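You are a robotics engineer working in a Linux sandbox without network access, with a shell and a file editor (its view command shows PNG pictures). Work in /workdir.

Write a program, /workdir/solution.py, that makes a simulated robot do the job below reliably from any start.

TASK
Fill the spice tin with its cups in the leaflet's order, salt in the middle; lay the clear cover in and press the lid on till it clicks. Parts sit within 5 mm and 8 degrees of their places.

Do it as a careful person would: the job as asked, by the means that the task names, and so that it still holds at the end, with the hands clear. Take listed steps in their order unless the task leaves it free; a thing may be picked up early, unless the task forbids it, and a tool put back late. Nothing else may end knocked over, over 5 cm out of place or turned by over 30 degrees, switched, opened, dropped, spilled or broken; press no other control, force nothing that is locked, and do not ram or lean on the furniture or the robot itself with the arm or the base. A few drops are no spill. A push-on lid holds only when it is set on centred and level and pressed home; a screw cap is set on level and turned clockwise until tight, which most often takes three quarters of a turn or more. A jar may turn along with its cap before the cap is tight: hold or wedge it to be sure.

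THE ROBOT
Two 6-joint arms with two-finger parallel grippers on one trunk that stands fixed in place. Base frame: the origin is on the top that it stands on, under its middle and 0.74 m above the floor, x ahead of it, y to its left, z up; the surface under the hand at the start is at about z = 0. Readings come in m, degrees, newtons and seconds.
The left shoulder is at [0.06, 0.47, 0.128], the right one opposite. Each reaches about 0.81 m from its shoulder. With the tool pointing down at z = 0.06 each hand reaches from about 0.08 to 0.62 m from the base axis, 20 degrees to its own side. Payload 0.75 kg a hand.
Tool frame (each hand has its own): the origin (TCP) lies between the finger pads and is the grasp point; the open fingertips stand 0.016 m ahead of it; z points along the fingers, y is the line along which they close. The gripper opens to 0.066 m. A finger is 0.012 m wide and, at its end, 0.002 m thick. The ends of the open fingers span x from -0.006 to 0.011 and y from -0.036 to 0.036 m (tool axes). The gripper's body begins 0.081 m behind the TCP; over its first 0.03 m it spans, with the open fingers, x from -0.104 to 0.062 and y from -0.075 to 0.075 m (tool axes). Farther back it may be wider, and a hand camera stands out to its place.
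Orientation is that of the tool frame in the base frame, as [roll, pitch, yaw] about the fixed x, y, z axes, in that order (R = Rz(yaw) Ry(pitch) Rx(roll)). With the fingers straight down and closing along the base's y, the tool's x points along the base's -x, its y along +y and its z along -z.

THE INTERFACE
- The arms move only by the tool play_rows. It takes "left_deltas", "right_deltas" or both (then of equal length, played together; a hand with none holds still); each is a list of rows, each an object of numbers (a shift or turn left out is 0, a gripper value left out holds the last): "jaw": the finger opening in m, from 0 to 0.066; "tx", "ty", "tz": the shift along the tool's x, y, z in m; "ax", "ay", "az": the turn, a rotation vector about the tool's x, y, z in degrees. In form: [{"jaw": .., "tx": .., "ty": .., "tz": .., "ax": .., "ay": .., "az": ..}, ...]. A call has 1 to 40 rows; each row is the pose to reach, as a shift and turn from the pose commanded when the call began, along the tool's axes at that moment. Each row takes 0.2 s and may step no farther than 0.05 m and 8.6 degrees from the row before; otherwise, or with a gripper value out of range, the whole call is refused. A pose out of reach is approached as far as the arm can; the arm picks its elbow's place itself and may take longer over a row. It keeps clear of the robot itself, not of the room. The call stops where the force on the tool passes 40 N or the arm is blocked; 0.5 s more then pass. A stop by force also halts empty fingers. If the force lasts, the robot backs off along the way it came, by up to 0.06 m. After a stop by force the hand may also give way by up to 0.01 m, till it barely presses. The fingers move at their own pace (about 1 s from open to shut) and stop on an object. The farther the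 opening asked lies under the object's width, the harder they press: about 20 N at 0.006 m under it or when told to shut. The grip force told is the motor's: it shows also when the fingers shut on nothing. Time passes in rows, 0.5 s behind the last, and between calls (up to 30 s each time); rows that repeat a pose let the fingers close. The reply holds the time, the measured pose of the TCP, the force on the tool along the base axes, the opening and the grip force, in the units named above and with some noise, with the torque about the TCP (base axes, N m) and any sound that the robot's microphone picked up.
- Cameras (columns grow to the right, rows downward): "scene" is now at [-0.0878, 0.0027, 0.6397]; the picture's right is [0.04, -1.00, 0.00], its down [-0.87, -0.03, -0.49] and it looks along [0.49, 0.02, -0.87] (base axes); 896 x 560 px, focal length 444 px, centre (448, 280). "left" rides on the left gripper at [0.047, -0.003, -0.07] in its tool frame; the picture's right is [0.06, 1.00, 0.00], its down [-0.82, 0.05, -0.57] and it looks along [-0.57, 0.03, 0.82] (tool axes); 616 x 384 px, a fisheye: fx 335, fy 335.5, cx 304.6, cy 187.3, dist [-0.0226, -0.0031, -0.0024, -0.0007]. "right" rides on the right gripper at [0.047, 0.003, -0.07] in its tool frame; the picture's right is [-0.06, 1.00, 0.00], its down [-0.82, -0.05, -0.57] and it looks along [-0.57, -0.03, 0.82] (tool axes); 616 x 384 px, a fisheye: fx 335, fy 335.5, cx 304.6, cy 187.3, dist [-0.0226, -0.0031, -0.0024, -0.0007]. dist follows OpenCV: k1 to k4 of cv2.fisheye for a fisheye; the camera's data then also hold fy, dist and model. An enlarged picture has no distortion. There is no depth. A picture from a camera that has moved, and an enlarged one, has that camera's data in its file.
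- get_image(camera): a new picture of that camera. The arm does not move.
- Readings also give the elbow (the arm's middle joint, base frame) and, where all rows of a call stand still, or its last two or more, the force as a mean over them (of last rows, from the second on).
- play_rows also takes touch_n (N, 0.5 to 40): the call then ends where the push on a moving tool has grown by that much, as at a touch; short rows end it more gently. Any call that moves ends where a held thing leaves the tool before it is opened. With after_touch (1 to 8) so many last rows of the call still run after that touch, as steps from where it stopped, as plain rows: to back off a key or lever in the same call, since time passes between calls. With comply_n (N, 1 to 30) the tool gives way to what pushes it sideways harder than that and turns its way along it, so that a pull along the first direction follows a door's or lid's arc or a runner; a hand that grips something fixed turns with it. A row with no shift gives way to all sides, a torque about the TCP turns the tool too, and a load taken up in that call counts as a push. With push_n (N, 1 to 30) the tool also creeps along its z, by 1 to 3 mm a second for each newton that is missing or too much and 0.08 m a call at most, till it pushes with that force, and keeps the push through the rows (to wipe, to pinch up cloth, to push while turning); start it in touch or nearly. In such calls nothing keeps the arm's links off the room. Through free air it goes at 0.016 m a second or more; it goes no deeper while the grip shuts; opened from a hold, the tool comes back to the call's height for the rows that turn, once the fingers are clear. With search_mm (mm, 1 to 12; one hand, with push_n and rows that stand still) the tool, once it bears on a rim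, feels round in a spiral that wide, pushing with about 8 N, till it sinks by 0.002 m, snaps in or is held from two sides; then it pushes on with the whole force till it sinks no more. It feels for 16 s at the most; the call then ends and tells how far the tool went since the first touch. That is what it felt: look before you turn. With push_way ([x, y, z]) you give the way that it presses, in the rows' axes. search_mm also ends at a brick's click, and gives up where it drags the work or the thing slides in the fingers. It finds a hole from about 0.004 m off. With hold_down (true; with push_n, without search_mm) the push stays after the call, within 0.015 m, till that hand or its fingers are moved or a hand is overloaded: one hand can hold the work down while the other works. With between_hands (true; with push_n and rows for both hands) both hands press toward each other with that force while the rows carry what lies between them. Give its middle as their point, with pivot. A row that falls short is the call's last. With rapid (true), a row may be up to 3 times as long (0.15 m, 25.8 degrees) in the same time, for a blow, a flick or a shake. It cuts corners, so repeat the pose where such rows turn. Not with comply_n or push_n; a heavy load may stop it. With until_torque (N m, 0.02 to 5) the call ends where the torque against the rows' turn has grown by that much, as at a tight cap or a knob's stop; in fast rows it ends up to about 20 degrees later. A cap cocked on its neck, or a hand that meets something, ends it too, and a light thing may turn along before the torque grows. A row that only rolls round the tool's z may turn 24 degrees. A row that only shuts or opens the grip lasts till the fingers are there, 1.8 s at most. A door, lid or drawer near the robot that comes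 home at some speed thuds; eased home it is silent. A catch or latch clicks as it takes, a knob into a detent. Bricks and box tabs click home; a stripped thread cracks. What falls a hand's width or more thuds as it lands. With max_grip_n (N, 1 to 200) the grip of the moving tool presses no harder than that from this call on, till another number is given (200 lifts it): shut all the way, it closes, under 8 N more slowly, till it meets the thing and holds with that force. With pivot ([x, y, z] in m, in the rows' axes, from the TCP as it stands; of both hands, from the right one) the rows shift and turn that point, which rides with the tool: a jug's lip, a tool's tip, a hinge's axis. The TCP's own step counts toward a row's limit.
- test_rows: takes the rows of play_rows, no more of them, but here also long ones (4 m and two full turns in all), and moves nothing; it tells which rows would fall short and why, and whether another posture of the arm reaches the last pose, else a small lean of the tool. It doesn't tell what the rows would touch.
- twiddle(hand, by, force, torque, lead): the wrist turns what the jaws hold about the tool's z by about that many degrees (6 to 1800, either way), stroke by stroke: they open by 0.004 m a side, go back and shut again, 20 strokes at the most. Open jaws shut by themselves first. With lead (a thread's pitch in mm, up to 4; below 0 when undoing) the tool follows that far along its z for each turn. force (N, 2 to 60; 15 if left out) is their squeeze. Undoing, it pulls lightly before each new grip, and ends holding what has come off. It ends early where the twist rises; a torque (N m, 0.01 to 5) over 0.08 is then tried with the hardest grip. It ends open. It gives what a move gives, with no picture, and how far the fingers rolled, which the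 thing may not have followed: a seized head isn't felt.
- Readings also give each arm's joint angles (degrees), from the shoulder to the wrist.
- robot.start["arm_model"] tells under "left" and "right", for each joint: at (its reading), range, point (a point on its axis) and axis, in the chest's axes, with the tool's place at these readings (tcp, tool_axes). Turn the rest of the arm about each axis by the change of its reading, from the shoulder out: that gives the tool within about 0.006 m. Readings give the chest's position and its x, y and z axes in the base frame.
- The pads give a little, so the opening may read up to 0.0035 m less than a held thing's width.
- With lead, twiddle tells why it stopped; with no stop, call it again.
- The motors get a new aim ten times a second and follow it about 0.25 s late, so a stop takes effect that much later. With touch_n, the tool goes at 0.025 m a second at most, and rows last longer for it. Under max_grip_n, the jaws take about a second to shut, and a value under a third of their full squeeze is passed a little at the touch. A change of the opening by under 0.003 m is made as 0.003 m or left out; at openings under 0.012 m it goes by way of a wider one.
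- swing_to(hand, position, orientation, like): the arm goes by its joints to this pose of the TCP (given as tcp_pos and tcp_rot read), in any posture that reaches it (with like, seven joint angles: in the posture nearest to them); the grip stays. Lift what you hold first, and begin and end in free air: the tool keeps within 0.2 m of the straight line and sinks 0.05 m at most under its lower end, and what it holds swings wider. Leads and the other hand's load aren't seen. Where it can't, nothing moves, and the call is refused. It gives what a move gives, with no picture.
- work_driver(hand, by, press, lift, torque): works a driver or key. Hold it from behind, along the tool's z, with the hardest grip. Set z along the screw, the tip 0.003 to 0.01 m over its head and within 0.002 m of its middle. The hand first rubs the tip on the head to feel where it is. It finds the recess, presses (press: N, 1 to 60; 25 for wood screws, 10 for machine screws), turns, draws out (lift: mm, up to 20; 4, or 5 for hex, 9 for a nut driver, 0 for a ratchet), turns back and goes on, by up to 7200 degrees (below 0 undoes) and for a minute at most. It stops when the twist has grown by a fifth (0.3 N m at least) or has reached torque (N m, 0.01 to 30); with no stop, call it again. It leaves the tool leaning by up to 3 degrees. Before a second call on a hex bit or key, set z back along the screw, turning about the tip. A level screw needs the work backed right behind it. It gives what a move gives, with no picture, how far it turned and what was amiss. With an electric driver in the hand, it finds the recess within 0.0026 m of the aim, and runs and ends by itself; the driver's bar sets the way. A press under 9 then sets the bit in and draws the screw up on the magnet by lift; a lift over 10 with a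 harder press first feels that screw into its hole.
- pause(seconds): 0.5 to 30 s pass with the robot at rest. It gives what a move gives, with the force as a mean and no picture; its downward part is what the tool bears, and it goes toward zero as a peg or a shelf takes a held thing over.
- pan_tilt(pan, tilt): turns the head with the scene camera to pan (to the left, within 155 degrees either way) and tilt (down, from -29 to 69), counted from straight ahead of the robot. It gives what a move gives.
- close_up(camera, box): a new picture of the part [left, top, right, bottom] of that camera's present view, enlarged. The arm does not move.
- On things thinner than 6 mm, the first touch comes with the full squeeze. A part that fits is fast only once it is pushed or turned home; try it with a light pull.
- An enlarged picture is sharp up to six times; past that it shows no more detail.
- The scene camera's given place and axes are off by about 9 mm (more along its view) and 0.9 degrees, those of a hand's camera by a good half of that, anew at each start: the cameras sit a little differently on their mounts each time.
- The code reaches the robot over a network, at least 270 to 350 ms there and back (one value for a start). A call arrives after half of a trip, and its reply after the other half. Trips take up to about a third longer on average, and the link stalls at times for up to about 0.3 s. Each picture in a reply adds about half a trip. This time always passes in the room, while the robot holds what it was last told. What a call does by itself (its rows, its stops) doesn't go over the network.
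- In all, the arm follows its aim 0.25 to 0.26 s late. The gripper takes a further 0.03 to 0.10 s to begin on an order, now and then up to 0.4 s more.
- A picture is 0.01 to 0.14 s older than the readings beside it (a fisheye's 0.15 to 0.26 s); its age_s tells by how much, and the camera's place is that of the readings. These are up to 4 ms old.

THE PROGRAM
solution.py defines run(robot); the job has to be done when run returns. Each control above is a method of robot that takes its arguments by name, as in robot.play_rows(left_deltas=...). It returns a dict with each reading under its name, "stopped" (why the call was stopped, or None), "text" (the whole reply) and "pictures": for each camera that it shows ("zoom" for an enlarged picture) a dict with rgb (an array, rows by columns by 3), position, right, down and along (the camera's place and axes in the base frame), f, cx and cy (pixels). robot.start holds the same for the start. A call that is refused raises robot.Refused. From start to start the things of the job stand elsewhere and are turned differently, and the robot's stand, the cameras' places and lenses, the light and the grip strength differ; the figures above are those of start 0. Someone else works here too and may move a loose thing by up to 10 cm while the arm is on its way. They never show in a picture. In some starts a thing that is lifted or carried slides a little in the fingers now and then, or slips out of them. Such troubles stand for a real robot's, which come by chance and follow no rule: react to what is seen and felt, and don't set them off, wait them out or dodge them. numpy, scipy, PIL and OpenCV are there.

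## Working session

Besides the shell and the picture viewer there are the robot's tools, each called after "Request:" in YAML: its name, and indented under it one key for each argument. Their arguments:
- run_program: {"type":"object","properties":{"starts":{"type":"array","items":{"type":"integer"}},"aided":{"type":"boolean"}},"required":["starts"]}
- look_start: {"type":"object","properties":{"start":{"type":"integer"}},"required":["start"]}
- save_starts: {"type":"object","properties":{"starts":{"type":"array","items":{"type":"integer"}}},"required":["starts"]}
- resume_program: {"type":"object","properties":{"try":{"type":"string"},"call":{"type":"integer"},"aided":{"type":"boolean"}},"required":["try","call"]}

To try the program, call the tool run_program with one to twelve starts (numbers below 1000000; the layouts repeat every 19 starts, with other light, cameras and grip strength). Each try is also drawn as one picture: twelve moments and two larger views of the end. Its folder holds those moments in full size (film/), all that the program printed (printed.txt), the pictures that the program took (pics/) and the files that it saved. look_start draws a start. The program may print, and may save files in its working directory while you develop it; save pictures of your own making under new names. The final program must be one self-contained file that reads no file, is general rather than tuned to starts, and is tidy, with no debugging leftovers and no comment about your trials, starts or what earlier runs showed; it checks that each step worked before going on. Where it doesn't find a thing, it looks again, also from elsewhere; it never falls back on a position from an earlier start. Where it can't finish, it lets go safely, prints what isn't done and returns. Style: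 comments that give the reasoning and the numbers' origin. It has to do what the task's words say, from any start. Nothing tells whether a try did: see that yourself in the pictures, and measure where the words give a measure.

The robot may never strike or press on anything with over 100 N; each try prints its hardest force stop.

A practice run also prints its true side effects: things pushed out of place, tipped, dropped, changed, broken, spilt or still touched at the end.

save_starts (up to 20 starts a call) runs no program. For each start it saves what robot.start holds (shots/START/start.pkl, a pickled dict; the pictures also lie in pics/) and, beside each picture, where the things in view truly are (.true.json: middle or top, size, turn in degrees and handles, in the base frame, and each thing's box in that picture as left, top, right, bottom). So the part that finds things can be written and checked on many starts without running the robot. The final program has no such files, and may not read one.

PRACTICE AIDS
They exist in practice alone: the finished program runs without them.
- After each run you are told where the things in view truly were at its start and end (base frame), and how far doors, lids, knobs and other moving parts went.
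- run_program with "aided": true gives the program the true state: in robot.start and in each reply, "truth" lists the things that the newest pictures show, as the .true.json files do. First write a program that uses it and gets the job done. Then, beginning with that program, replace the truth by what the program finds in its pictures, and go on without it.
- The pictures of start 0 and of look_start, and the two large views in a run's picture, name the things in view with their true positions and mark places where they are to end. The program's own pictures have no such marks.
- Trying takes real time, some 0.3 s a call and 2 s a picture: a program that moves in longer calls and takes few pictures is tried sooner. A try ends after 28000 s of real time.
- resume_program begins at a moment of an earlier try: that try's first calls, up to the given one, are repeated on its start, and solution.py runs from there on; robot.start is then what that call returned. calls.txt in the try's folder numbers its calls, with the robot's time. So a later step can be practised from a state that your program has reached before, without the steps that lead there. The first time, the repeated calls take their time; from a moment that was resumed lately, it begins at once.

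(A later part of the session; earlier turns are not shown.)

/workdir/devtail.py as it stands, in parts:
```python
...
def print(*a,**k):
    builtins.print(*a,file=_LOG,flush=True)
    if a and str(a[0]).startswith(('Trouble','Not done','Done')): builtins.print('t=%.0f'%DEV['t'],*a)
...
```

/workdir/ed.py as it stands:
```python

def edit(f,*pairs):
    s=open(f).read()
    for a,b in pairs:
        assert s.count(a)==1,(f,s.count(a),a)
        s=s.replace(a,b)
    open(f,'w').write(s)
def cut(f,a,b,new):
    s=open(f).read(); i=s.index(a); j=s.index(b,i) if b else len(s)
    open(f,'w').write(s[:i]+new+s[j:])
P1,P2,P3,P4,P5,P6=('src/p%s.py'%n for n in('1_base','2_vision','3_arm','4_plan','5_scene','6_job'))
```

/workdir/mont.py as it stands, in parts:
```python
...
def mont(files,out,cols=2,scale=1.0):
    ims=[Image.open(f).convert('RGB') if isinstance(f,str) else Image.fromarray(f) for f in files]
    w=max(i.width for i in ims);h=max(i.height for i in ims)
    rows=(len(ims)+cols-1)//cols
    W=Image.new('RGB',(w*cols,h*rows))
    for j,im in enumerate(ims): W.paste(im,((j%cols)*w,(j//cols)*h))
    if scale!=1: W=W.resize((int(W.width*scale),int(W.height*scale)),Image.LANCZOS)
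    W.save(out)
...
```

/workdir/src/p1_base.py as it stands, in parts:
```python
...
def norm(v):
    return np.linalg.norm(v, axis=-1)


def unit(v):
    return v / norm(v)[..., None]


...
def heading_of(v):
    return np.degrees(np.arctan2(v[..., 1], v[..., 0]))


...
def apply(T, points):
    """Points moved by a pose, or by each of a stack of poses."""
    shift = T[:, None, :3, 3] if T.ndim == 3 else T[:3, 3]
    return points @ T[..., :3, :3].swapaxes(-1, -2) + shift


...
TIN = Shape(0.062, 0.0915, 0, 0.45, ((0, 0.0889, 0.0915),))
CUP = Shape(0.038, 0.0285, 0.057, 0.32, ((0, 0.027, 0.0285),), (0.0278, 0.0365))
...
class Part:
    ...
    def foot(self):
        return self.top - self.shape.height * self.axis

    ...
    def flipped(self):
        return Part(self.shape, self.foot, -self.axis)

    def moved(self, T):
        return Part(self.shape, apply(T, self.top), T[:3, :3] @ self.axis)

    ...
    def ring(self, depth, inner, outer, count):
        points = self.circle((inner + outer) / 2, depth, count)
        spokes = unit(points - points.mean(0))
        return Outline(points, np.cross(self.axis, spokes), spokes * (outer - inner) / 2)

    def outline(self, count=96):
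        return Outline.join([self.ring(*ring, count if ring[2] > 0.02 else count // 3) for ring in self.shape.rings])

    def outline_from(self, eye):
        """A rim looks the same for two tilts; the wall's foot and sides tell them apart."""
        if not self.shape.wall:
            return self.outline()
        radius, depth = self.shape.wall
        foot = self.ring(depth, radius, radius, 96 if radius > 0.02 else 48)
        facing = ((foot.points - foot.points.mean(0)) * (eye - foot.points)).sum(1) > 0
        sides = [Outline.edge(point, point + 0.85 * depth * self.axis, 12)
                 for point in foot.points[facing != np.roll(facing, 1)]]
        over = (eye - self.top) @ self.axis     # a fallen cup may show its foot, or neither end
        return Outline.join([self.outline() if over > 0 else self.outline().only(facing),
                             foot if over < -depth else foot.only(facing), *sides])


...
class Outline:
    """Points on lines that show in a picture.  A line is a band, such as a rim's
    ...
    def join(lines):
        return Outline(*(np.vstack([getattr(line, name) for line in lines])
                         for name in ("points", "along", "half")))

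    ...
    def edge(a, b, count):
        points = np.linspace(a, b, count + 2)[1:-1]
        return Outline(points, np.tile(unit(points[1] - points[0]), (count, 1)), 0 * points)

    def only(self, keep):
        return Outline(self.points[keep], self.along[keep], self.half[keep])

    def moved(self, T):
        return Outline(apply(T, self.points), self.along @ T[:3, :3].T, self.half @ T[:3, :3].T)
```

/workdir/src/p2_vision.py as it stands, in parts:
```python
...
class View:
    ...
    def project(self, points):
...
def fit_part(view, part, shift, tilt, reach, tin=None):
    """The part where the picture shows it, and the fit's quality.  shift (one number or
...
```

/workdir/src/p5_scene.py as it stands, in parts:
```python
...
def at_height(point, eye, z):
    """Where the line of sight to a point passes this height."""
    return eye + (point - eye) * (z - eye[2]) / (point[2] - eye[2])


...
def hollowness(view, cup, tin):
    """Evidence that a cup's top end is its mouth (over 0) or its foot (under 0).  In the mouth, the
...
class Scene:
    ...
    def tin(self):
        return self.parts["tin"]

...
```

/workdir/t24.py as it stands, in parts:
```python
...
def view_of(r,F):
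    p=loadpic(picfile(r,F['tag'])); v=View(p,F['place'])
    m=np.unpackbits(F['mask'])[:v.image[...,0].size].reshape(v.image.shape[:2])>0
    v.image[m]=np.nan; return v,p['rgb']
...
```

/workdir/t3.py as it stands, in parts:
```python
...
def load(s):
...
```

```bash
cd /workdir && cat dev.py t3.py t24.py t25.py t26.py; ls runs/031_start73; ls runs/031_start73/pics | wc -l
```

```text
import json,glob,sys,time,pickle,os
from PIL import Image
for f in sorted(glob.glob('/workdir/src/p[0-9]*.py')): exec(compile(open(f).read(),f,'exec'))
from mont import mont
np.set_printoptions(precision=4,suppress=True,linewidth=200)
def loadpic(f):
    p=json.load(open(f.replace('.png','.json'))); p={k:(np.array(v) if isinstance(v,list) else v) for k,v in p.items()}
    p['rgb']=np.array(Image.open(f).convert('RGB')); return p
def truth_of(s):
    T={}
    for f in glob.glob(f'/workdir/shots/{s%19}/pics/*.true.json'):
        for t in json.load(open(f))['things']: T[t['name']]=t
    return T
def draw(view,outl,img=None,col=(0,255,0)):
    img=np.nan_to_num(view.image).astype(np.uint8) if img is None else img
    for sg in (-1,1):
        for u in view.project(outl.points+sg*outl.half):
            if 0<=u[0]<img.shape[1]-1 and 0<=u[1]<img.shape[0]-1: img[int(round(u[1])),int(round(u[0]))]=col
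    return img
def picfiles(run): return sorted((f for f in glob.glob(f'{run}/pics/*.png') if not os.path.basename(f).startswith('000')),key=lambda f:int(os.path.basename(f).split('_')[0]))
def picfile(run,tag):
    D=pickle.load(open(f'{run}/dev.pkl','rb')); fs=picfiles(run)
    tags=['%03d'%(c[0]+sum(d[1]=='pan_tilt' for d in D['calls'][:c[0]])) for c in D['calls'] if c[1] in('get_image','close_up')]
    return fs[tags.index(tag.split('_')[0])]
def replay(run,i,show=True):
    D=pickle.load(open(f'{run}/dev.pkl','rb')) if isinstance(run,str) else run
    F=D['fits'][i]; p=loadpic(picfile(run,F['tag'])); v=View(p,F['place'])
    m=np.unpackbits(F['mask'])[:v.image[...,0].size].reshape(v.image.shape[:2])>0
    raw=p['rgb'].copy(); raw[m]=raw[m]//2+[60,0,60]; v.image[m]=np.nan
    O=Outline(*F['outline']); img=draw(v,O,raw,(255,0,0)); img=draw(v,O.moved(F['motion']),img)
    return v,O,F,img
def fits(run,tag):
    D=pickle.load(open(f'{run}/dev.pkl','rb')); return [i for i,F in enumerate(D['fits']) if F['tag'].startswith(tag)]
def show(run,tags,cols=2,scale=1.0):
    ims=[]
    for t in tags:
        img=None
        for i in fits(run,t):
            v,O,F,im=replay(run,i)
            img=im if img is None else draw(v,O.moved(F['motion']),img)
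        ims.append(img if img is not None else picfile(run,t))
    mont(ims,'pics/a.png',cols,scale)
class Fake:
    """replays a run's scene pictures: close_up gives the recorded one with the nearest box"""
    Refused=KeyError
    def __init__(s,run,first=0,last=10**9):
        s.D=pickle.load(open(run+'/dev.pkl','rb')); s.start=pickle.load(open('/workdir/shots/0/start.pkl','rb'))
        fs=picfiles(run)
        cs=[c for c in s.D['calls'] if c[1] in('get_image','close_up')]
        s.recs=[(c,f) for c,f in zip(cs,fs) if first<=c[0]<=last and c[2]['camera']=='scene']
    def pan_tilt(s,**k): pass
    def get_image(s,camera): return dict(pictures={camera:loadpic([f for c,f in s.recs if c[1]=='get_image'][0])})
    def close_up(s,camera,box):
        c,f=min(((c,f) for c,f in s.recs if c[1]=='close_up'),key=lambda e:norm(np.subtract(e[0][2]['box'],box)))
        s.last=f; return dict(pictures=dict(zoom=loadpic(f)))
def true_part(T,n): return [v for k,v in T.items() if n in k and (n!='tin' or 'round' in k)][0]
def drop_cases(pat='runs/024*'):
    out=[]
    for r in sorted(glob.glob(pat)):
        D=pickle.load(open(r+'/dev.pkl','rb'))
        for V in D.get('views',[]):
            shape={'cover':COVER,'lid':LID}.get(V['name'],CUP); sh=lambda n:{'cover':COVER,'lid':LID,'tin':TIN}.get(n,CUP)
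            views=[]
            for tag,place,fingers in V['views']:
                p=loadpic(picfile(r,tag)); v=View(p,place); v.rgb=p['rgb']; v.tag=tag
                if fingers is not None: v.mask(*fingers)
                views.append(v)
            t=V['truth'][V['key']]
            out.append(dict(run=r[-2:],name=V['name'],shape=shape,views=views,parts={n:Part(sh(n),*ta) for n,ta in V['parts'].items()},centre=np.array(t['centre'])+V['off'],tilt=t['tilt'],board=V['board'],axis=V.get('axis')))
    return out
def crop(v,c,r,part=None,size=200,img=None):
    img=v.rgb.copy() if img is None else img
    u=v.project(c); R=int(r*v.focal[0]/norm(c-v.eye)); k=size/(2*R)
    im=cv2.warpAffine(img,np.array([[k,0,size/2-k*u[0]],[0,k,size/2-k*u[1]]]),(size,size),flags=cv2.INTER_AREA)
    if part is not None:
        for w in (v.project(part.outline_from(v.eye).points)-u)*k+size/2:
            if 0<=w[0]<size-1 and 0<=w[1]<size-1: im[int(w[1]),int(w[0])]=(0,255,0)
        cv2.circle(im,tuple(((v.project(part.top)-u)*k+size/2).astype(int)),2,(255,0,255),-1)
    return im
from dev import *
# planner over the 19 layouts with true positions
ORDER = {"salt": None, "oregano": 90, "chilli": 30, "turmeric": -30, "cumin": -90, "peppercorn": -150, "coriander": 150}
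st=pickle.load(open('shots/0/start.pkl','rb'))
class R: start=st
job=Job(R); S=job.scene
def load(s):
    T=truth_of(s); P={}
    def mk(n,sh):
        c=np.array(T[n]['centre']); ax=turn(-T[n].get('tilt',0)*Y)@Z
        return Part(sh,c+ax*sh.height/2,ax)
    for n in ORDER: P[n]=mk(n+' cup',CUP)
    tin=P['tin']=mk('round spice tin',TIN); P['cover']=mk('clear cover',COVER); P['lid']=mk('spice tin lid',LID)
    b=T.get('dark wooden board') or dict(centre=[tin.top[0],0,0],yaw=-90)
    S.parts=P; S.board=pose(np.r_[b['centre'][:2],0],spin(b['yaw']+90,Z))
def lean(h): return np.degrees(np.arctan2(-h.axis[0],-h.axis[2]))
if __name__=='__main__':
  for s in range(19):
    load(s); P=S.parts; tin=S.tin
    out=[]; t0=time.time()
    for n in list(ORDER)+['cover','lid']:
        if n=='cover': g=Part(COVER, S.seat(None).top + COVER.height * Z, Z); dr=(0,)
        elif n=='lid': g=Part(LID, tin.top + (LID.height - LID_SKIRT) * Z, Z); dr=(0,)
        else: g=S.room_at(ORDER[n],n); dr=(0,.004,.008)
        goal=Stop(S,n,g,dr)
        m=goal.easiest(Stop(S,n,P[n]).takes(job.arms)); P[n]=g
        if m: c,_,d=goal.best(m.arm,m.held)
        out.append('%s%3d %4.1f%s'%(m.arm.side[0],round(lean(m.held)),m.cost,' v'[int(d>0)]) if m else '    -     ')
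    print('%2d'%s,'|'.join(out),'%.1fs'%(time.time()-t0))
from dev import *
# the views in mouth_first, cropped, with hollowness for each end
def cases(pat):
    for r in sorted(glob.glob(pat)):
        D=pickle.load(open(r+'/dev.pkl','rb')); log=open(r+'/log.txt').read().split('\n')
        idx=[i for i,F in enumerate(D['fits']) if 'mouth_first' in F['who']]
        M=[l for l in log if l.startswith('MOUTH')]; k=0
        tin=None
        for l in M:
            v=[np.array(x.split(']')[0].split(),float) for x in l.split('[')[1:]]; n=int(l.split()[-1])
            tags=list(dict.fromkeys(D['fits'][i]['tag'] for i in idx))
            yield r,D,v,[[i for i in idx if D['fits'][i]['tag']==t] for t in tags[k:k+n]]
            k+=n
def view_of(r,F):
    p=loadpic(picfile(r,F['tag'])); v=View(p,F['place'])
    m=np.unpackbits(F['mask'])[:v.image[...,0].size].reshape(v.image.shape[:2])>0
    v.image[m]=np.nan; return v,p['rgb']
if __name__=='__main__':
    ims=[]; sel=[int(a) for a in sys.argv[2:]]
    for n,(r,D,v,groups) in enumerate(cases(sys.argv[1])):
        if sel and n not in sel: continue
        cup=Part(CUP,v[0]+0.019*unit(v[1]),unit(v[1])); 
        if cup.axis@v[3]<0: cup=cup.flipped()
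        out=[]
        for g in groups:
            V,rgb=view_of(r,D['fits'][g[0]]); o=[]
            far=Part(TIN,np.array([9,9,-1.]),Z); u=V.project(cup.middle).astype(int)
            for guess in (cup,cup.flipped()):
                seen,q=fit_part(V,guess,0.004,4,0.008); h=hollowness(V,seen,far); o.append('%5.2f'%h)
                if h and sel: 
                    for uu in V.project(seen.circle(0.027,SPICE_DEPTH,24)):
                        if 0<=uu[0]<615 and 0<=uu[1]<383: rgb[int(round(uu[1])),int(round(uu[0]))]=(0,255,0)
            out.append(' '.join(o))
            pad=np.pad(rgb,((70,70),(70,70),(0,0))); ims.append(cv2.resize(pad[u[1]:u[1]+140,u[0]:u[0]+140],None,fx=2,fy=2))
        print(n,r[-2:],'(mouth foot)',' | '.join(out))
    if sel: mont(ims,'pics/a.png',4,1.0)
from t24 import *
# hollowness in the scene camera's own close-ups of cups
res=[]
for r in sorted(sum((glob.glob(p) for p in sys.argv[1:]),[])):
    D=pickle.load(open(r+'/dev.pkl','rb')); by={}
    for F in D['fits']:
        if F['who']=='fit_part<<genexpr>' and 'zoom' in F['tag'] and (F['tag'] not in by or F['q']>by[F['tag']]['q']): by[F['tag']]=F
    for t,F in by.items():
        P=apply(F['motion'],F['outline'][0][:96]); c=P.mean(0)
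        if abs(norm(P-c).mean()-0.02775)>0.001: continue
        ax=np.linalg.svd(P-c)[2][2]; ax*=np.sign(ax[2]); cup=Part(CUP,c,ax); V,rgb=view_of(r,F)
        far=Part(TIN,np.array([9,9,-1.]),Z)
        res.append((hollowness(V,cup,far),r[5:],t,F['q'],cup.tilt,np.median(V.colours(cup.circle(0.01,0.009)),0).round(),cup))
res.sort(key=lambda e:e[0]); print(len(res),np.percentile([e[0] for e in res],[0,2,5,10,25,50,100]))
for e in res[:14]: print('%.2f %s %s q%.2f t%.0f'%e[:5],e[5])
from t3 import *
job.order=ORDER; names=list(ORDER)
def founds(r):
    D=pickle.load(open(r+'/dev.pkl','rb')); out=[]; last=-99
    for F in D['fits']:
        if 'mouth_first' in F['who']:
            n=int(F['tag'].split('_')[0])
            if n>last+15:
                P=F['outline'][0][:20]; c=F['pivot']; ax=np.linalg.svd(np.vstack([P-c]))[2][2]
                rest=F['outline'][0]; ax*=np.sign(-((rest-c)@ax).min()-((rest-c)@ax).max()); out.append((n,Part(CUP,c,ax)))
            last=n
    return D,out
if __name__=='__main__':
  for r,name in (('runs/031_start72','chilli'),('runs/031_start75','coriander'),('runs/031_start73','salt')):
    D,F=founds(r); s=int(r[-2:])%19
    tin=[F_['pivot'] for F_ in D['fits'] if 'check_tin' in F_['who'] and 'fit_part' in F_['who']][0]
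    for n,part in F:
        load(s); off=tin-S.tin.top; S.parts={k:p.moved(pose(off)) for k,p in S.parts.items()}; S.board=pose(off)@S.board
        for k in names[:names.index(name)]: S.parts[k]=S.seat(ORDER[k])
        S.parts[name]=part; pts=np.vstack([part.circle(0.028,d) for d in (0,0.019,0.038)])
        tk=[len(Stop(S,name,p).takes(job.arms)) for p in (part,part.flipped())]
        print(r[-2:],n,part.middle.round(3),part.axis.round(2),'r%.0f'%(1e3*norm((part.middle-S.tin.top)[:2])),'rel %.0f'%((heading_of(part.axis)-heading_of(part.middle-S.tin.top))%180),'gap %.1f'%(1e3*S.gaps(name,part,pts).min()),'takes',tk)
calls.txt
dev.pkl
film
film.png
log.txt
pics
printed.txt
solution.py
1418
```

```bash
cd /workdir && for s in 72 73 75; do echo == $s; cat runs/031_start$s/printed.txt | head -60; done
```

```text
== 72
t=148 Trouble: test drop of cup 1
     turmeric  r347 z27 t20, oregano c r55 z48 t59 | unseen: ['oregano']
t=306 Trouble: test drop of cup 2
     turmeric  r345 z27 t20 | unseen: []
t=411 Trouble: test drop of cup 3
     turmeric  r345 z27 t20, chilli cu r114 z40 t88 | unseen: ['chilli']
t=750 Trouble: no hand can move the chilli
t=990 Trouble: the right arm was stopped in row 7 (right hand): the held thing left the tool; the commanded pose is now the measured one
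t=1141 Trouble: no hand can move the chilli
t=1482 Trouble: test drop of cup 4
     turmeric  r345 z27 t20 | unseen: []
t=1734 Trouble: the right arm was stopped in row 8 (right hand): the held thing left the tool; the commanded pose is now the measured one
t=1892 Trouble: test drop of cover 5
      | unseen: []
t=1938 Trouble: test drop of cover 6
     clear cov r171 z52 t22 | unseen: []
t=2058 Done: the cups, the cover and the lid are in their places.
== 73
t=125 Trouble: test drop of cup 1
     salt cup r159 z26 t19 | unseen: []
t=185 Trouble: test drop of cup 2
      | unseen: []
t=236 Trouble: test drop of cup 3
     salt cup r268 z19 t180 | unseen: []
t=361 Trouble: no hand can move the salt
t=463 Trouble: test drop of cup 4
     salt cup r17 z35 t180 | unseen: ['salt']
t=534 Trouble: no hand can move the salt
t=576 Trouble: the right arm was stopped in row 6 (right hand): the held thing left the tool; the commanded pose is now the measured one
t=925 Trouble: the right arm was stopped in row 5 (right hand): the held thing left the tool; the commanded pose is now the measured one
t=1848 Trouble: the salt cup is not where it was put
t=2107 Trouble: the salt cup is not where it was put
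t=2141 Trouble: the right arm was stopped in row 6 (right hand): the held thing left the tool; the commanded pose is now the measured one
t=3177 Trouble: the moves make no headway
t=3817 Trouble: the left arm was stopped in row 6 (left hand): the held thing left the tool; the commanded pose is now the measured one
t=4416 Trouble: no hand can move the salt
t=4423 Trouble: no hand can move the salt
t=4439 Trouble: no hand can move the salt
t=4453 Not done: filling the tin, laying the cover in, pressing the lid on
== 75
t=164 Trouble: test drop of cup 1
     turmeric  r334 z26 t17, oregano c r51 z44 t88, peppercor r358 z26 t19 | unseen: ['oregano']
t=425 Trouble: the turmeric is not where it was
t=483 Trouble: test drop of cup 2
     peppercor r356 z26 t19 | unseen: []
t=538 Trouble: test drop of cup 3
     turmeric  r59 z73 t0, peppercor r356 z26 t19 | unseen: ['oregano']
t=1101 Trouble: the oregano was not found
t=1266 Trouble: test drop of cup 4
     coriander r57 z44 t90 | unseen: ['coriander']
t=1702 Trouble: no hand can move the coriander
t=1712 Trouble: no hand can move the coriander
t=1836 Trouble: no hand can move the coriander
t=1952 Trouble: no hand can move the coriander
t=2068 Trouble: no hand can move the coriander
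t=2077 Not done: filling the tin, laying the cover in, pressing the lid on
```

```bash
cd /workdir && cp -r src old/src_031 && cat > t27.py <<'EOF'
from t24 import *
# hollowness of cups in the tin (scene close-ups), from recorded fit_in_tin fits
res=[]
for r in sorted(sum((glob.glob(p) for p in sys.argv[1:]),[])):
    D=pickle.load(open(r+'/dev.pkl','rb')); tin=None; cache={}
    for F in D['fits']:
        if F['who'].startswith('fit_part<check_tin') or F['who'].startswith('fit_part<find_tin'):
            p=apply(F['motion'],F['pivot']); tin=Part(TIN,at_height(p,F['place'][:3,3],0.074),Z)
        if F['who'].startswith('fit_in_tin') and F['reach']==30 and F['q']>0.33:
            c=apply(F['motion'],F['pivot']); P=apply(F['motion'],F['outline'][0]); ax=np.linalg.svd(P-c)[2][2]; ax*=np.sign(ax[2]); cup=Part(CUP,c,ax)
            if F['tag'] not in cache: cache={F['tag']:view_of(r,F)}
            V,rgb=cache[F['tag']]
            res.append((hollowness(V,cup,tin),r[5:],F['tag'],F['q'],cup.tilt,c[2]*1e3,F['who'][11:],1e3*norm((c-tin.top)[:2]),heading_of(c-tin.top)))
res.sort(key=lambda e:e[0]); print(len(res),np.percentile([e[0] for e in res],[0,2,5,10,25,50,100]),'z',np.percentile([e[5] for e in res],[0,2,5,10,25,50,90,100]))
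for e in res[:25]: print('%.2f %s %s q%.2f t%.0f z%.0f %s r%.0f a%.0f'%e)
print('by z')
for e in sorted(res,key=lambda e:e[5])[:15]: print('%.2f %s %s q%.2f t%.0f z%.0f %s r%.0f a%.0f'%e)
EOF
python t27.py 'runs/028*' 'runs/029*'; python t27.py runs/031_start73
```

```text
667 [0.     0.9279 1.0142 1.0713 1.2041 1.3904 2.1772] z [ 50.3217  51.973   52.5816  53.0596  53.6077  54.0892  55.9781 102.5646]
0.00 029_start66 285_zoom q0.36 t24 z88 cups_in_tin r73 a-141
0.55 029_start67 468_zoom q0.39 t0 z54 cups_in_tin r16 a179
0.56 029_start67 468_zoom q0.39 t0 z53 cups_in_tin r16 a179
0.84 029_start70 446_zoom q0.33 t17 z89 cups_in_tin r49 a-179
0.86 029_start69 576_zoom q0.92 t0 z54 check_tin r60 a151
0.87 028_start54 264_zoom q0.88 t0 z54 check_tin r61 a151
0.87 029_start68 271_zoom q0.62 t0 z56 cups_in_tin r57 a110
0.89 029_start68 271_zoom q0.63 t0 z56 cups_in_tin r57 a109
0.91 029_start68 368_zoom q0.63 t0 z56 cups_in_tin r57 a110
0.91 028_start61 271_zoom q0.84 t0 z54 check_tin r60 a148
0.91 029_start68 652_zoom q0.62 t0 z56 check_tin r56 a94
0.92 028_start58 263_zoom q0.88 t1 z53 check_tin r60 a149
0.92 029_start68 368_zoom q0.62 t0 z56 cups_in_tin r57 a109
0.93 028_start55 279_zoom q0.91 t0 z53 check_tin r60 a152
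0.93 029_start68 685_zoom q0.59 t1 z57 check_tin r56 a94
0.95 029_start68 398_zoom q0.62 t1 z56 check_tin r56 a93
0.96 029_start68 238_zoom q0.63 t0 z56 cups_in_tin r57 a109
0.96 029_start68 238_zoom q0.63 t0 z56 cups_in_tin r57 a109
0.96 028_start54 235_zoom q0.79 t0 z54 check_tin r1 a115
0.97 029_start68 175_zoom q0.62 t0 z56 cups_in_tin r57 a109
0.97 029_start68 137_zoom q0.62 t0 z56 check_tin r56 a93
0.97 029_start68 635_zoom q0.62 t0 z56 cups_in_tin r57 a110
0.97 029_start68 635_zoom q0.62 t0 z56 cups_in_tin r57 a110
0.98 029_start68 325_zoom q0.63 t0 z56 cups_in_tin r57 a109
0.98 029_start68 325_zoom q0.63 t0 z56 cups_in_tin r57 a109
by z
2.14 028_start59 241_zoom q0.82 t1 z50 check_tin r59 a-150
1.00 029_start68 070_zoom q0.81 t1 z51 check_tin r2 a-71
1.92 028_start58 232_zoom q0.84 t0 z51 check_tin r58 a-152
1.10 029_start68 104_zoom q0.73 t0 z51 check_tin r2 a-76
2.12 028_start59 271_zoom q0.78 t0 z51 check_tin r59 a-150
1.95 028_start58 263_zoom q0.82 t0 z52 check_tin r58 a-152
2.00 029_start67 578_zoom q0.84 t0 z52 check_tin r58 a-150
2.10 028_start61 240_zoom q0.83 t1 z52 cups_in_tin r73 a-157
2.10 028_start61 240_zoom q0.83 t1 z52 cups_in_tin r73 a-157
2.07 028_start61 221_zoom q0.84 t1 z52 check_tin r59 a-151
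1.88 028_start54 235_zoom q0.85 t1 z52 check_tin r58 a-150
1.68 029_start68 635_zoom q0.64 t1 z52 cups_in_tin r74 a-154
1.75 028_start59 210_zoom q0.88 t0 z52 check_tin r60 a-91
1.73 029_start68 548_zoom q0.63 t1 z52 check_tin r59 a-149
1.75 028_start59 241_zoom q0.87 t0 z52 check_tin r60 a-91
245 [-1.4299 -1.3931 -1.35   -1.3144 -1.2406  1.4765  1.8122] z [ 36.1858  36.679   37.0992  38.9487  39.4009  53.5524  54.0329 103.453 ]
-1.43 031_start73 2368_zoom q0.50 t2 z39 check_tin r6 a-11
-1.42 031_start73 2247_zoom q0.51 t2 z39 cups_in_tin r10 a-176
-1.41 031_start73 2133_zoom q0.43 t3 z46 check_tin r0 a-37
-1.41 031_start73 2400_zoom q0.51 t2 z39 check_tin r6 a-11
-1.40 031_start73 2247_zoom q0.52 t2 z38 cups_in_tin r9 a-175
-1.39 031_start73 2193_zoom q0.50 t2 z39 check_tin r5 a-18
-1.39 031_start73 934_zoom q0.51 t2 z39 check_tin r6 a-11
-1.37 031_start73 2008_zoom q0.50 t2 z39 check_tin r6 a-16
-1.37 031_start73 2519_zoom q0.50 t2 z39 check_tin r6 a-14
-1.37 031_start73 1916_zoom q0.49 t2 z40 check_tin r5 a-5
-1.35 031_start73 515_zoom q0.55 t0 z37 check_tin r10 a-1
-1.35 031_start73 965_zoom q0.51 t2 z39 check_tin r6 a-12
-1.35 031_start73 396_zoom q0.57 t0 z37 check_tin r8 a-6
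-1.35 031_start73 1329_zoom q0.50 t2 z39 check_tin r4 a-10
-1.34 031_start73 485_zoom q0.39 t9 z47 cups_in_tin r14 a-179
-1.34 031_start73 1720_zoom q0.50 t2 z39 check_tin r6 a-20
-1.34 031_start73 1356_zoom q0.50 t2 z39 check_tin r5 a-8
-1.33 031_start73 2070_zoom q0.49 t2 z39 check_tin r5 a-11
-1.33 031_start73 1388_zoom q0.50 t2 z39 check_tin r5 a-21
-1.33 031_start73 806_zoom q0.55 t0 z37 check_tin r9 a-6
-1.32 031_start73 1594_zoom q0.49 t2 z39 check_tin r6 a-25
-1.32 031_start73 485_zoom q0.56 t0 z37 cups_in_tin r5 a-176
-1.32 031_start73 603_zoom q0.55 t0 z38 check_tin r9 a3
-1.32 031_start73 663_zoom q0.55 t0 z37 check_tin r9 a-0
-1.32 031_start73 1127_zoom q0.43 t6 z51 check_tin r1 a-152
by z
-1.17 031_start73 255_zoom q0.58 t0 z36 cups_in_tin r19 a-112
-1.35 031_start73 515_zoom q0.55 t0 z37 check_tin r10 a-1
-1.30 031_start73 544_zoom q0.56 t0 z37 check_tin r9 a-2
-1.22 031_start73 337_zoom q0.57 t0 z37 check_tin r8 a3
-1.35 031_start73 396_zoom q0.57 t0 z37 check_tin r8 a-6
-1.25 031_start73 308_zoom q0.57 t0 z37 check_tin r9 a1
-1.24 031_start73 458_zoom q0.56 t0 z37 check_tin r9 a0
-1.32 031_start73 485_zoom q0.56 t0 z37 cups_in_tin r5 a-176
-1.25 031_start73 429_zoom q0.56 t0 z37 check_tin r9 a9
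-1.25 031_start73 280_zoom q0.57 t0 z37 cups_in_tin r19 a-116
-1.19 031_start73 690_zoom q0.55 t0 z37 check_tin r9 a-9
-1.26 031_start73 632_zoom q0.55 t0 z37 check_tin r8 a-10
-1.30 031_start73 778_zoom q0.55 t0 z37 check_tin r8 a-11
-1.32 031_start73 663_zoom q0.55 t0 z37 check_tin r9 a-0
-1.28 031_start73 749_zoom q0.56 t0 z37 check_tin r9 a-4
```

```bash
cd /workdir && cat t22.py; ls runs | awk -F_ '{print $1}' | uniq -c | tail -20; grep -n "fit_part<<genexpr>\|mouth_first\|Trouble\|TRUE\|SEEN" runs/031_start73/log.txt | sed -n 1,120p | awk '{print}' | grep -v "genexpr" | cut -c1-200 | head -70
```

```text
from dev import *
for r in sorted(glob.glob(sys.argv[1])):
    f=Fake(r); S=Scene(f); out=[]
    try:
        S.aim(0,60); S.find_tin(); S.find_board(); out.append(str(S.board[:2,3].round(3))); o=S.read_leaflet(); out.append(str(list(o.values())))
    except Trouble as t: out.append(str(t))
    print(r,*out,flush=True)
      1 012
      1 013
      1 014
      1 015
      1 016
      1 017
      3 018
      2 019
     12 020
      1 021
      1 022
     12 023
      8 024
      8 025
      6 026
     12 027
      8 028
      6 029
      1 030
      6 031
68:Trouble: test drop of cup 1
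133:Trouble: test drop of cup 2
159:Trouble: test drop of cup 3
601:   fit 168_right fit_part<mouth_first q 0.45 shift [0.8 1.6 7.5] turn [-6.5 -8.3  0. ]
602:   fit 168_right fit_part<mouth_first q 0.62 shift [1.4 3.5 1. ] turn [-2.8 -5.1  0.1]
603:   fit 170_right fit_part<mouth_first q 0.50 shift [-0.1  0.3 -0.4] turn [-3.8  1.7  0. ]
604:   fit 170_right fit_part<mouth_first q 0.58 shift [1.6 0.7 3.6] turn [ 0.5 -0.1 -0.1]
605:   fit 173_right fit_part<mouth_first q 0.42 shift [ 2.8 -1.2  6.6] turn [-1.2 -2.2  0. ]
606:   fit 173_right fit_part<mouth_first q 0.53 shift [ 5.3 -1.9 10.6] turn [-3.2 -5.8  0.1]
607:   fit 175_right fit_part<mouth_first q 0.55 shift [2.5 0.9 7.1] turn [-5.5 -3.4  0. ]
608:   fit 175_right fit_part<mouth_first q 0.66 shift [ 7.1 -0.   0.8] turn [-3.4 -5.1  0.1]
609:Trouble: no hand can move the salt
903:   fit 194_right fit_part<mouth_first q 0.46 shift [-1.7  1.5  2.7] turn [-5.  -4.6  0. ]
904:   fit 194_right fit_part<mouth_first q 0.63 shift [-3.   4.3 -3.3] turn [-0.7 -0.3  0. ]
905:   fit 196_right fit_part<mouth_first q 0.50 shift [-2.1 -0.3 -2.7] turn [-4.7  2.6  0. ]
906:   fit 196_right fit_part<mouth_first q 0.55 shift [-5.7  0.3 -4.4] turn [-0.1  2.4  0. ]
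907:   fit 199_right fit_part<mouth_first q 0.43 shift [-0.6 -1.7  1.6] turn [1.4 1.8 0. ]
908:   fit 199_right fit_part<mouth_first q 0.53 shift [-1.  -0.8  5.5] turn [-0.4 -0.1  0. ]
909:   fit 201_right fit_part<mouth_first q 0.57 shift [ 0.1  0.2 -1.7] turn [ 2.3 -3.3  0. ]
910:   fit 201_right fit_part<mouth_first q 0.78 shift [ 1.4  1.8 -5.1] turn [ 1.2 -0.3 -0. ]
921:Trouble: test drop of cup 4
1210:   fit 236_right fit_part<mouth_first q 0.49 shift [-0.1  0.1  6.2] turn [6.7 2.2 0. ]
1211:   fit 236_right fit_part<mouth_first q 0.61 shift [-0.9  3.4  8. ] turn [ 3.9  0.4 -0.1]
1212:   fit 238_right fit_part<mouth_first q 0.68 shift [0.4 2.  2.8] turn [1.1 2.1 0. ]
1213:   fit 238_right fit_part<mouth_first q 0.74 shift [ 0.6  6.1 -3.9] turn [ 3.7  0.3 -0.1]
1214:   fit 240_right fit_part<mouth_first q 0.54 shift [-0.4  2.3  7.6] turn [ 3.2 -0.3  0. ]
1215:   fit 240_right fit_part<mouth_first q 0.66 shift [-1.1  5.1  9.2] turn [ 5.2  0.8 -0.1]
1216:   fit 243_right fit_part<mouth_first q 0.68 shift [-0.2 -0.1  0.1] turn [ 1.8 -3.   0. ]
1217:   fit 243_right fit_part<mouth_first q 0.80 shift [ 0.7 -1.3 -5.3] turn [ 0.1 -0.1  0. ]
1218:Trouble: no hand can move the salt
1231:Trouble: the right arm was stopped in row 6 (right hand): the held thing left the tool; the commanded pose is now the measured one
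1265:   TRUE tin [ 0.27  -0.005  0.043] | salt r0 a0.0 z35 t180
1266:   SEEN salt r8.5 a1.4 z36.7 t0
1294:   TRUE tin [ 0.27  -0.005  0.043] | salt r1 a135.0 z35 t180
1295:   SEEN salt r8.2 a3.2 z36.6 t0
1322:   TRUE tin [ 0.27  -0.005  0.043] | salt r0 a0.0 z35 t180
1323:   SEEN salt r8.9 a0.4 z37.3 t0
1353:   TRUE tin [ 0.27  -0.005  0.043] | salt r1 a-135.0 z35 t180
1354:   SEEN salt r8.3 a-6.4 z36.7 t0
1386:   TRUE tin [ 0.27  -0.005  0.043] | salt r2 a90.0 z35 t180
1387:   SEEN salt r9.0 a9.4 z36.8 t0
1415:   TRUE tin [ 0.27  -0.005  0.043] | salt r0 a0.0 z35 t180
1416:   SEEN salt r8.7 a0.1 z36.7 t0
1427:Trouble: the right arm was stopped in row 5 (right hand): the held thing left the tool; the commanded pose is now the measured one
1463:   TRUE tin [ 0.27  -0.005  0.043] | salt r1 a0.0 z35 t180
1464:   SEEN salt r10.1 a-0.5 z36.5 t0
1492:   TRUE tin [ 0.27  -0.005  0.043] | salt r0 a0.0 z35 t180
1493:   SEEN salt r9.1 a-2.1 z36.5 t0
1521:   TRUE tin [ 0.27  -0.005  0.043] | salt r1 a90.0 z35 t180
1522:   SEEN salt r1.4 a-164.7 z54.0 t0
```

```bash
cd /workdir && cat > t28.py <<'EOF'
from t24 import *
r='runs/031_start73'; D=pickle.load(open(r+'/dev.pkl','rb')); ims=[]
for t in sys.argv[1:]:
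    Fs=[F for F in D['fits'] if F['tag'].startswith(t+'_') and 'mouth_first' in F['who']]
    F=Fs[1]; V,rgb=view_of(r,F); V.rgb=rgb
    top=apply(F['motion'],F['pivot']); ax=F['motion'][:3,:3]@-Z
    c=apply(F['motion'],F['outline'][0]).mean(0)
    O=Outline(*F['outline']).moved(F['motion'])
    u=V.project(c); R=int(0.05*V.focal[0]/norm(c-V.eye)); size=400; k=size/(2*R)
    im=cv2.warpAffine(rgb,np.array([[k,0,size/2-k*u[0]],[0,k,size/2-k*u[1]]]),(size,size),flags=cv2.INTER_CUBIC)
    for w in (V.project(O.points)-u)*k+size/2:
        if 0<=w[0]<size-1 and 0<=w[1]<size-1: im[int(w[1]),int(w[0])]=(255,0,0)
    ims.append(im); print(t,top.round(4),F['q'])
mont(ims,'pics/a.png',4,1.0)
EOF
rm -f pics/a.png; python t28.py 168 170 173 175 236 238 240 243
```

```text
168 [ 0.1877 -0.1832  0.0029] 0.619060168675337
170 [ 0.1879 -0.1861  0.0054] 0.5772820032325842
173 [ 0.1916 -0.1887  0.0125] 0.5263807289245442
175 [ 0.1934 -0.1868  0.0026] 0.6603119338275474
236 [ 0.2632 -0.0278  0.0157] 0.6105704874840716
238 [ 0.2647 -0.025   0.0038] 0.7369449267264844
240 [ 0.263  -0.0261  0.0169] 0.6609275641712586
243 [ 0.2649 -0.0325  0.0024] 0.7970883029112209
```

View /workdir/pics/a.png

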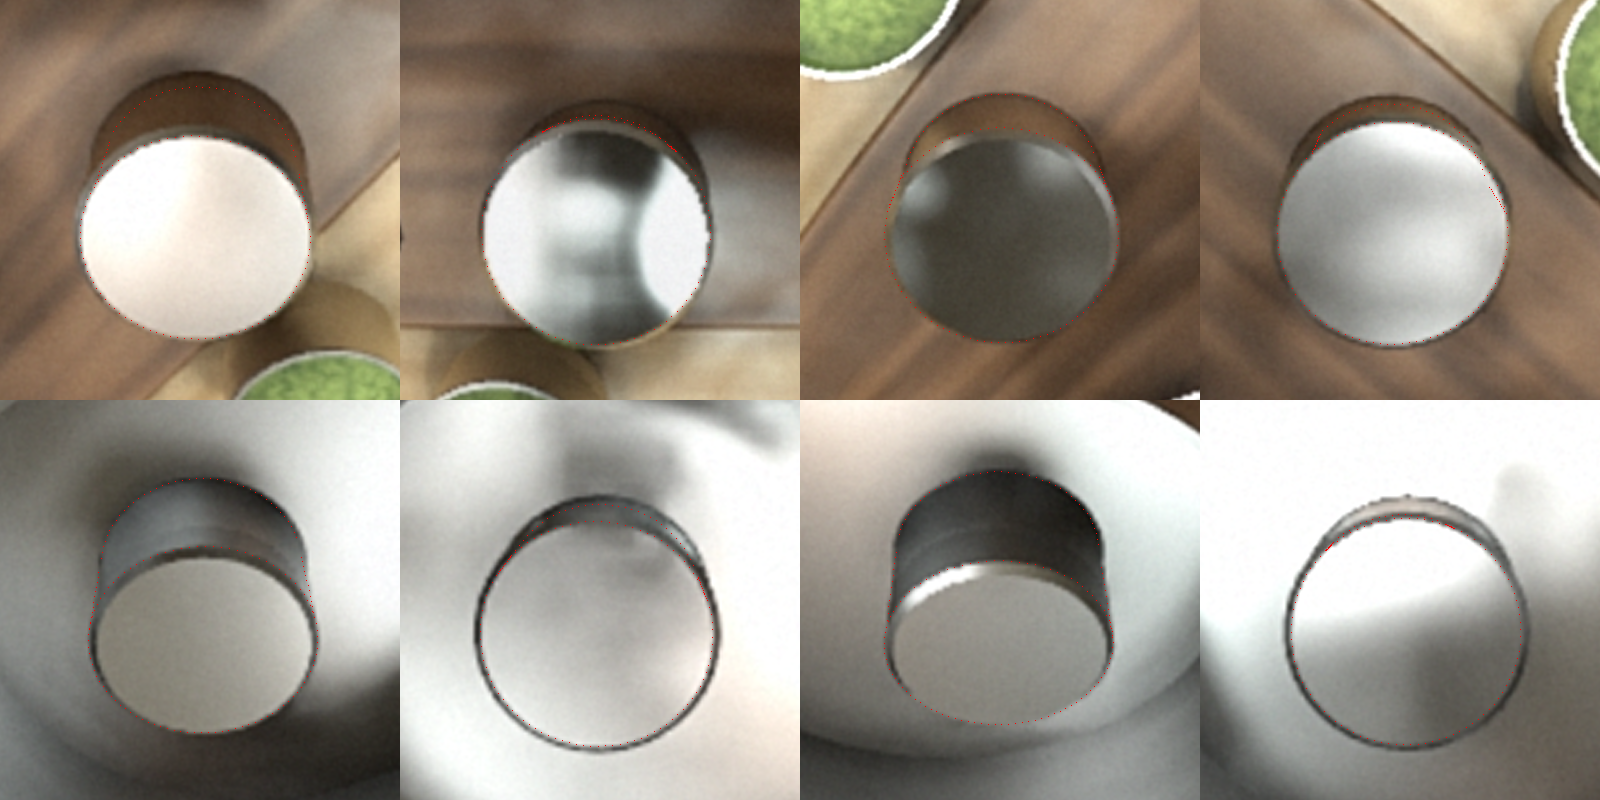

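```bash
cd /workdir && python - <<'EOF'
from ed import *
edit(P1,("""        over = (eye - self.top) @ self.axis     # a fallen cup may show its foot, or neither end
        return Outline.join([self.outline() if over > 0 else self.outline().only(facing),
                             foot if over < -depth else foot.only(facing), *sides])
""","""        over = (eye - self.top) @ self.axis     # a fallen cup may show its bevelled foot, or neither end
        bevel = self.shape.height - depth
        return Outline.join([self.outline() if over > 0 else self.outline().only(facing),
                             self.ring(depth + bevel / 2, radius - bevel, radius, 96) if over < -depth
                             else foot.only(facing), *sides])
"""))
EOF
cat > t28.py <<'EOF'
from t24 import *
# refit in the mouth_first views with the present model
for r in sys.argv[1:]:
  D=pickle.load(open(r+'/dev.pkl','rb')); Fs=[F for F in D['fits'] if 'mouth_first' in F['who']]
  for A,B in zip(Fs[::2],Fs[1::2]):
    V,rgb=view_of(r,A); ax=unit(A['pivot']-B['pivot']); cup=Part(CUP,A['pivot'],ax); out=[]
    for g,F in ((cup,A),(cup.flipped(),B)):
        s,q=fit_part(V,g,0.004,4,0.008); old=g.moved(F['motion'])
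        out.append('old %s q%.2f new %s t%3.0f q%.2f h%5.2f'%((old.middle*1e3).round().astype(int),F['q'],(s.middle*1e3).round().astype(int),s.tilt,q,hollowness(V,s,Part(TIN,np.array([9,9,-1.]),Z))))
    print(r[-2:],A['tag'][:4],' | '.join(out))
EOF
python t28.py runs/031_start73 | head -24; python t28.py runs/031_start72
```

```text
73 168_ old [ 192 -188   28] q0.45 new [ 192 -188   28] t  4 q0.45 h-0.34 | old [ 188 -183   22] q0.62 new [ 192 -189   32] t179 q0.46 h 0.00
73 170_ old [ 188 -189   20] q0.50 new [ 188 -189   20] t  8 q0.50 h 0.00 | old [ 190 -187   24] q0.58 new [ 191 -188   30] t173 q0.52 h 0.00
73 173_ old [ 192 -189   27] q0.42 new [ 192 -189   27] t  5 q0.42 h-0.76 | old [ 192 -189   32] q0.53 new [ 192 -189   31] t179 q0.44 h 0.00
73 175_ old [ 192 -189   28] q0.55 new [ 192 -189   28] t  4 q0.55 h-0.12 | old [ 194 -187   22] q0.66 new [ 192 -189   32] t178 q0.59 h 0.00
73 194_ old [ 193 -188   29] q0.46 new [ 193 -188   29] t  6 q0.46 h-0.38 | old [ 190 -183   23] q0.63 new [ 193 -188   32] t179 q0.45 h 0.00
73 196_ old [ 190 -190   24] q0.50 new [ 190 -190   24] t  6 q0.50 h-0.11 | old [ 188 -188   22] q0.55 new [ 193 -189   31] t178 q0.49 h 0.00
73 199_ old [ 192 -189   28] q0.43 new [ 192 -189   28] t  3 q0.43 h-0.40 | old [ 192 -189   32] q0.53 new [ 192 -189   31] t179 q0.43 h 0.00
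73 201_ old [ 194 -187   25] q0.57 new [ 194 -187   25] t  3 q0.57 h 0.97 | old [ 194 -187   21] q0.78 new [ 192 -189   32] t179 q0.55 h 0.00
73 236_ old [263 -27  33] q0.49 new [263 -27  33] t  3 q0.49 h-1.09 | old [264 -27  35] q0.61 new [264 -28  34] t177 q0.50 h 0.00
73 238_ old [264 -27  29] q0.68 new [264 -27  29] t  5 q0.68 h-0.44 | old [265 -25  23] q0.74 new [264 -28  34] t178 q0.73 h 0.00
73 240_ old [264 -26  34] q0.54 new [264 -26  34] t  2 q0.54 h-0.85 | old [263 -26  36] q0.66 new [263 -26  35] t178 q0.49 h 0.00
73 243_ old [265 -29  27] q0.68 new [265 -29  27] t  4 q0.68 h 0.00 | old [265 -31  21] q0.80 new [263 -27  34] t179 q0.69 h 0.00
72 101_ old [259 -49  51] q0.46 new [258 -48  49] t 56 q0.48 h 0.00 | old [258 -48  52] q0.45 new [258 -48  52] t127 q0.45 h 0.00
72 104_ old [257 -49  47] q0.57 new [257 -49  47] t 60 q0.57 h-0.15 | old [256 -48  50] q0.53 new [256 -48  49] t124 q0.43 h 0.00
72 106_ old [258 -49  47] q0.60 new [258 -49  47] t 60 q0.46 h 0.06 | old [257 -49  46] q0.58 new [258 -49  45] t121 q0.36 h 0.00
72 108_ old [257 -49  45] q0.63 new [257 -49  45] t 57 q0.63 h 0.54 | old [256 -48  46] q0.59 new [257 -47  43] t125 q0.46 h 0.00
72 261_ old [416 -36  42] q0.47 new [416 -35  43] t 90 q0.23 h 0.00 | old [418 -35  42] q0.57 new [418 -35  42] t 96 q0.27 h-0.84
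72 263_ old [419 -36  42] q0.58 new [419 -36  42] t 88 q0.58 h 0.00 | old [420 -36  42] q0.61 new [420 -36  42] t 91 q0.61 h 0.00
72 265_ old [418 -36  42] q0.59 new [418 -36  42] t 90 q0.59 h 0.00 | old [420 -36  42] q0.58 new [419 -35  41] t 91 q0.56 h 0.00
72 268_ old [419 -35  43] q0.52 new [419 -35  43] t 89 q0.52 h 0.00 | old [420 -34  44] q0.54 new [420 -34  44] t 91 q0.54 h 0.00
72 334_ old [ 236 -181   27] q0.25 new [ 236 -181   27] t  9 q0.25 h-0.84 | old [ 236 -181   11] q0.17 new [ 237 -181   11] t179 q0.14 h 0.00
72 337_ old [ 238 -185   14] q0.57 new [ 238 -185   14] t  9 q0.57 h 0.00 | old [ 237 -184   21] q0.72 new [ 237 -184   20] t171 q0.53 h 0.00
72 339_ old [ 234 -180   28] q0.42 new [ 234 -180   28] t  3 q0.42 h-1.12 | old [ 241 -185   19] q0.46 new [ 239 -186   23] t172 q0.29 h 0.00
72 341_ old [ 240 -177   15] q0.47 new [ 240 -177   15] t 10 q0.47 h 0.00 | old [ 239 -178   18] q0.69 new [ 239 -178   18] t171 q0.50 h 0.00
72 394_ old [ 234 -180   30] q0.44 new [ 234 -180   30] t  2 q0.44 h-0.54 | old [ 234 -180   32] q0.55 new [ 233 -180   32] t179 q0.46 h 0.00
72 397_ old [ 233 -181   23] q0.51 new [ 233 -181   23] t  4 q0.51 h-0.96 | old [ 236 -181   20] q0.75 new [ 236 -181   19] t179 q0.53 h 0.00
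72 399_ old [ 233 -181   31] q0.44 new [ 233 -181   31] t  4 q0.44 h-1.44 | old [ 238 -174   23] q0.61 new [ 238 -174   22] t180 q0.40 h 0.00
72 401_ old [ 233 -178   25] q0.51 new [ 233 -178   25] t  4 q0.51 h 0.99 | old [ 231 -178   19] q0.69 new [ 233 -179   30] t176 q0.58 h 0.00
72 455_ old [ 251 -169   29] q0.48 new [ 250 -169   29] t  4 q0.48 h-0.66 | old [ 244 -165   21] q0.59 new [ 250 -169   30] t179 q0.44 h 0.00
72 458_ old [ 251 -170   26] q0.56 new [ 251 -170   25] t  4 q0.55 h-0.94 | old [ 253 -175   20] q0.57 new [ 251 -170   30] t179 q0.51 h 0.00
72 460_ old [ 253 -170   26] q0.36 new [ 253 -170   26] t  2 q0.36 h-1.03 | old [ 251 -170   31] q0.45 new [ 251 -170   30] t179 q0.40 h 0.00
72 462_ old [ 252 -170   18] q0.50 new [ 252 -170   18] t  7 q0.50 h-0.70 | old [ 254 -168   17] q0.75 new [ 254 -168   16] t179 q0.52 h 0.00
72 497_ old [ 251 -169   26] q0.44 new [ 251 -169   26] t  4 q0.44 h-0.16 | old [ 254 -168   22] q0.68 new [ 252 -169   26] t176 q0.50 h 0.00
72 499_ old [ 250 -169   27] q0.47 new [ 250 -169   27] t  4 q0.47 h 0.21 | old [ 251 -167   22] q0.66 new [ 251 -170   32] t179 q0.46 h 0.00
72 501_ old [ 244 -167   21] q0.48 new [ 244 -167   21] t 12 q0.48 h 1.06 | old [ 247 -168   23] q0.64 new [ 248 -171   28] t172 q0.41 h 0.00
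72 504_ old [ 251 -171   24] q0.53 new [ 251 -171   24] t  4 q0.53 h-0.69 | old [ 251 -172   21] q0.63 new [ 251 -172   25] t179 q0.49 h 0.00
72 557_ old [ 237 -180   32] q0.46 new [ 237 -180   32] t  6 q0.46 h-0.89 | old [ 236 -180   32] q0.63 new [ 236 -179   31] t179 q0.47 h 0.00
72 560_ old [ 236 -182   24] q0.49 new [ 236 -182   24] t  1 q0.49 h-0.52 | old [ 239 -183   22] q0.75 new [ 236 -181   30] t179 q0.49 h 0.00
72 562_ old [ 236 -181   29] q0.39 new [ 236 -181   29] t  3 q0.39 h-1.19 | old [ 243 -186   20] q0.46 new [ 238 -182   28] t178 q0.37 h 0.00
72 564_ old [ 237 -181   22] q0.48 new [ 237 -181   22] t  4 q0.48 h-0.46 | old [ 240 -179   18] q0.71 new [ 236 -180   25] t177 q0.53 h 0.00
```

```bash
cd /workdir && cat > t29.py <<'EOF'
from t24 import *
def mk(mode,r0):
    def outline_from(self, eye):
        if not self.shape.wall: return self.outline()
        radius, depth = self.shape.wall
        foot = self.ring(depth, radius, radius, 96 if radius > 0.02 else 48)
        facing = ((foot.points - foot.points.mean(0)) * (eye - foot.points)).sum(1) > 0
        sides = [Outline.edge(point, point + 0.85 * depth * self.axis, 12) for point in foot.points[facing != np.roll(facing, 1)]]
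        over = (eye - self.top) @ self.axis
        flat=self.ring(0.038,r0,r0,96)
        F={'old':[foot],'band':[self.ring(0.03725,r0,radius,96)],'flat':[flat],'both':[flat,foot],'flat+far':[flat,foot.only(~facing)],'band+flat':[self.ring(0.03725,r0,radius,48),flat]}[mode] if over<-depth else [foot.only(facing)]
        return Outline.join([self.outline() if over > 0 else self.outline().only(facing),*F,*sides])
    return outline_from
C=[]
for r in ('runs/031_start73','runs/031_start72'):
  D=pickle.load(open(r+'/dev.pkl','rb')); Fs=[F for F in D['fits'] if 'mouth_first' in F['who']]
  for A,B in zip(Fs[::2],Fs[1::2]):
    ax=unit(A['pivot']-B['pivot'])
    if abs(ax[2])>0.9:
        c=(A['pivot']+B['pivot'])/2
        for k in ([.192,-.189,.031],[.264,-.027,.035],[.236,-.180,.031],[.251,-.170,.031],[.233,-.180,.031]):
            pass
        K=np.array([[.192,-.189,.031],[.264,-.027,.035],[.235,-.180,.031],[.251,-.170,.031]]); k=K[norm(K-c).argmin()]
        if norm((k-c)[:2])<0.012: C.append((view_of(r,A)[0],k))
print(len(C)); rng=np.random.default_rng(0); N=rng.normal(0,0.003,(len(C),3,3))
for mode,r0 in [('old',0),('band',.0263),('band',.026),('flat',.0263),('flat',.026),('both',.0263),('flat+far',.0263),('band+flat',.0263)]:
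    Part.outline_from=mk(mode,r0); E=[]
    for (V,k),n in zip(C,N):
        for d in n:
            s,q=fit_part(V,Part(CUP,k+d-0.019*Z,-Z),0.005,4,0.01); E.append(np.r_[(s.middle-k)*1e3,180-s.tilt,q])
    E=np.array(E); print(mode,r0,'dz',np.percentile(E[:,2],[5,25,50,75,95]).round(1),'xy',np.percentile(norm(E[:,:2]),[50,95]).round(1),'tilt',np.percentile(E[:,3],[50,95]).round(1),'q',np.percentile(E[:,4],[5,50]).round(2))
EOF
python t29.py
```

```text
32
old 0 dz [-13.3 -11.3  -9.6  -0.8   0.8] xy [3.1 8.5] tilt [1.2 4. ] q [0.46 0.63]
band 0.0263 dz [-13.3  -3.2  -0.3   0.4   1.4] xy [1.1 4. ] tilt [1.2 3.6] q [0.37 0.49]
band 0.026 dz [-12.6  -0.1   0.8   1.6   2.5] xy [1.  2.6] tilt [0.7 2.3] q [0.38 0.5 ]
flat 0.0263 dz [-2.4 -1.4 -0.7  0.2  0.8] xy [1.1 2.1] tilt [1.1 2.2] q [0.5  0.68]
flat 0.026 dz [-0.5  0.3  0.9  1.4  1.9] xy [0.9 1.8] tilt [0.6 1.6] q [0.52 0.69]
both 0.0263 dz [-2.1 -1.1 -0.4  0.2  0.7] xy [1.1 2. ] tilt [0.9 2.3] q [0.45 0.55]
flat+far 0.0263 dz [-2.5 -1.2 -0.5  0.   0.6] xy [1.  2.3] tilt [1.1 2.2] q [0.47 0.58]
band+flat 0.0263 dz [-2.  -1.2 -0.6  0.1  0.8] xy [1.  2.2] tilt [1.1 1.9] q [0.46 0.62]
```

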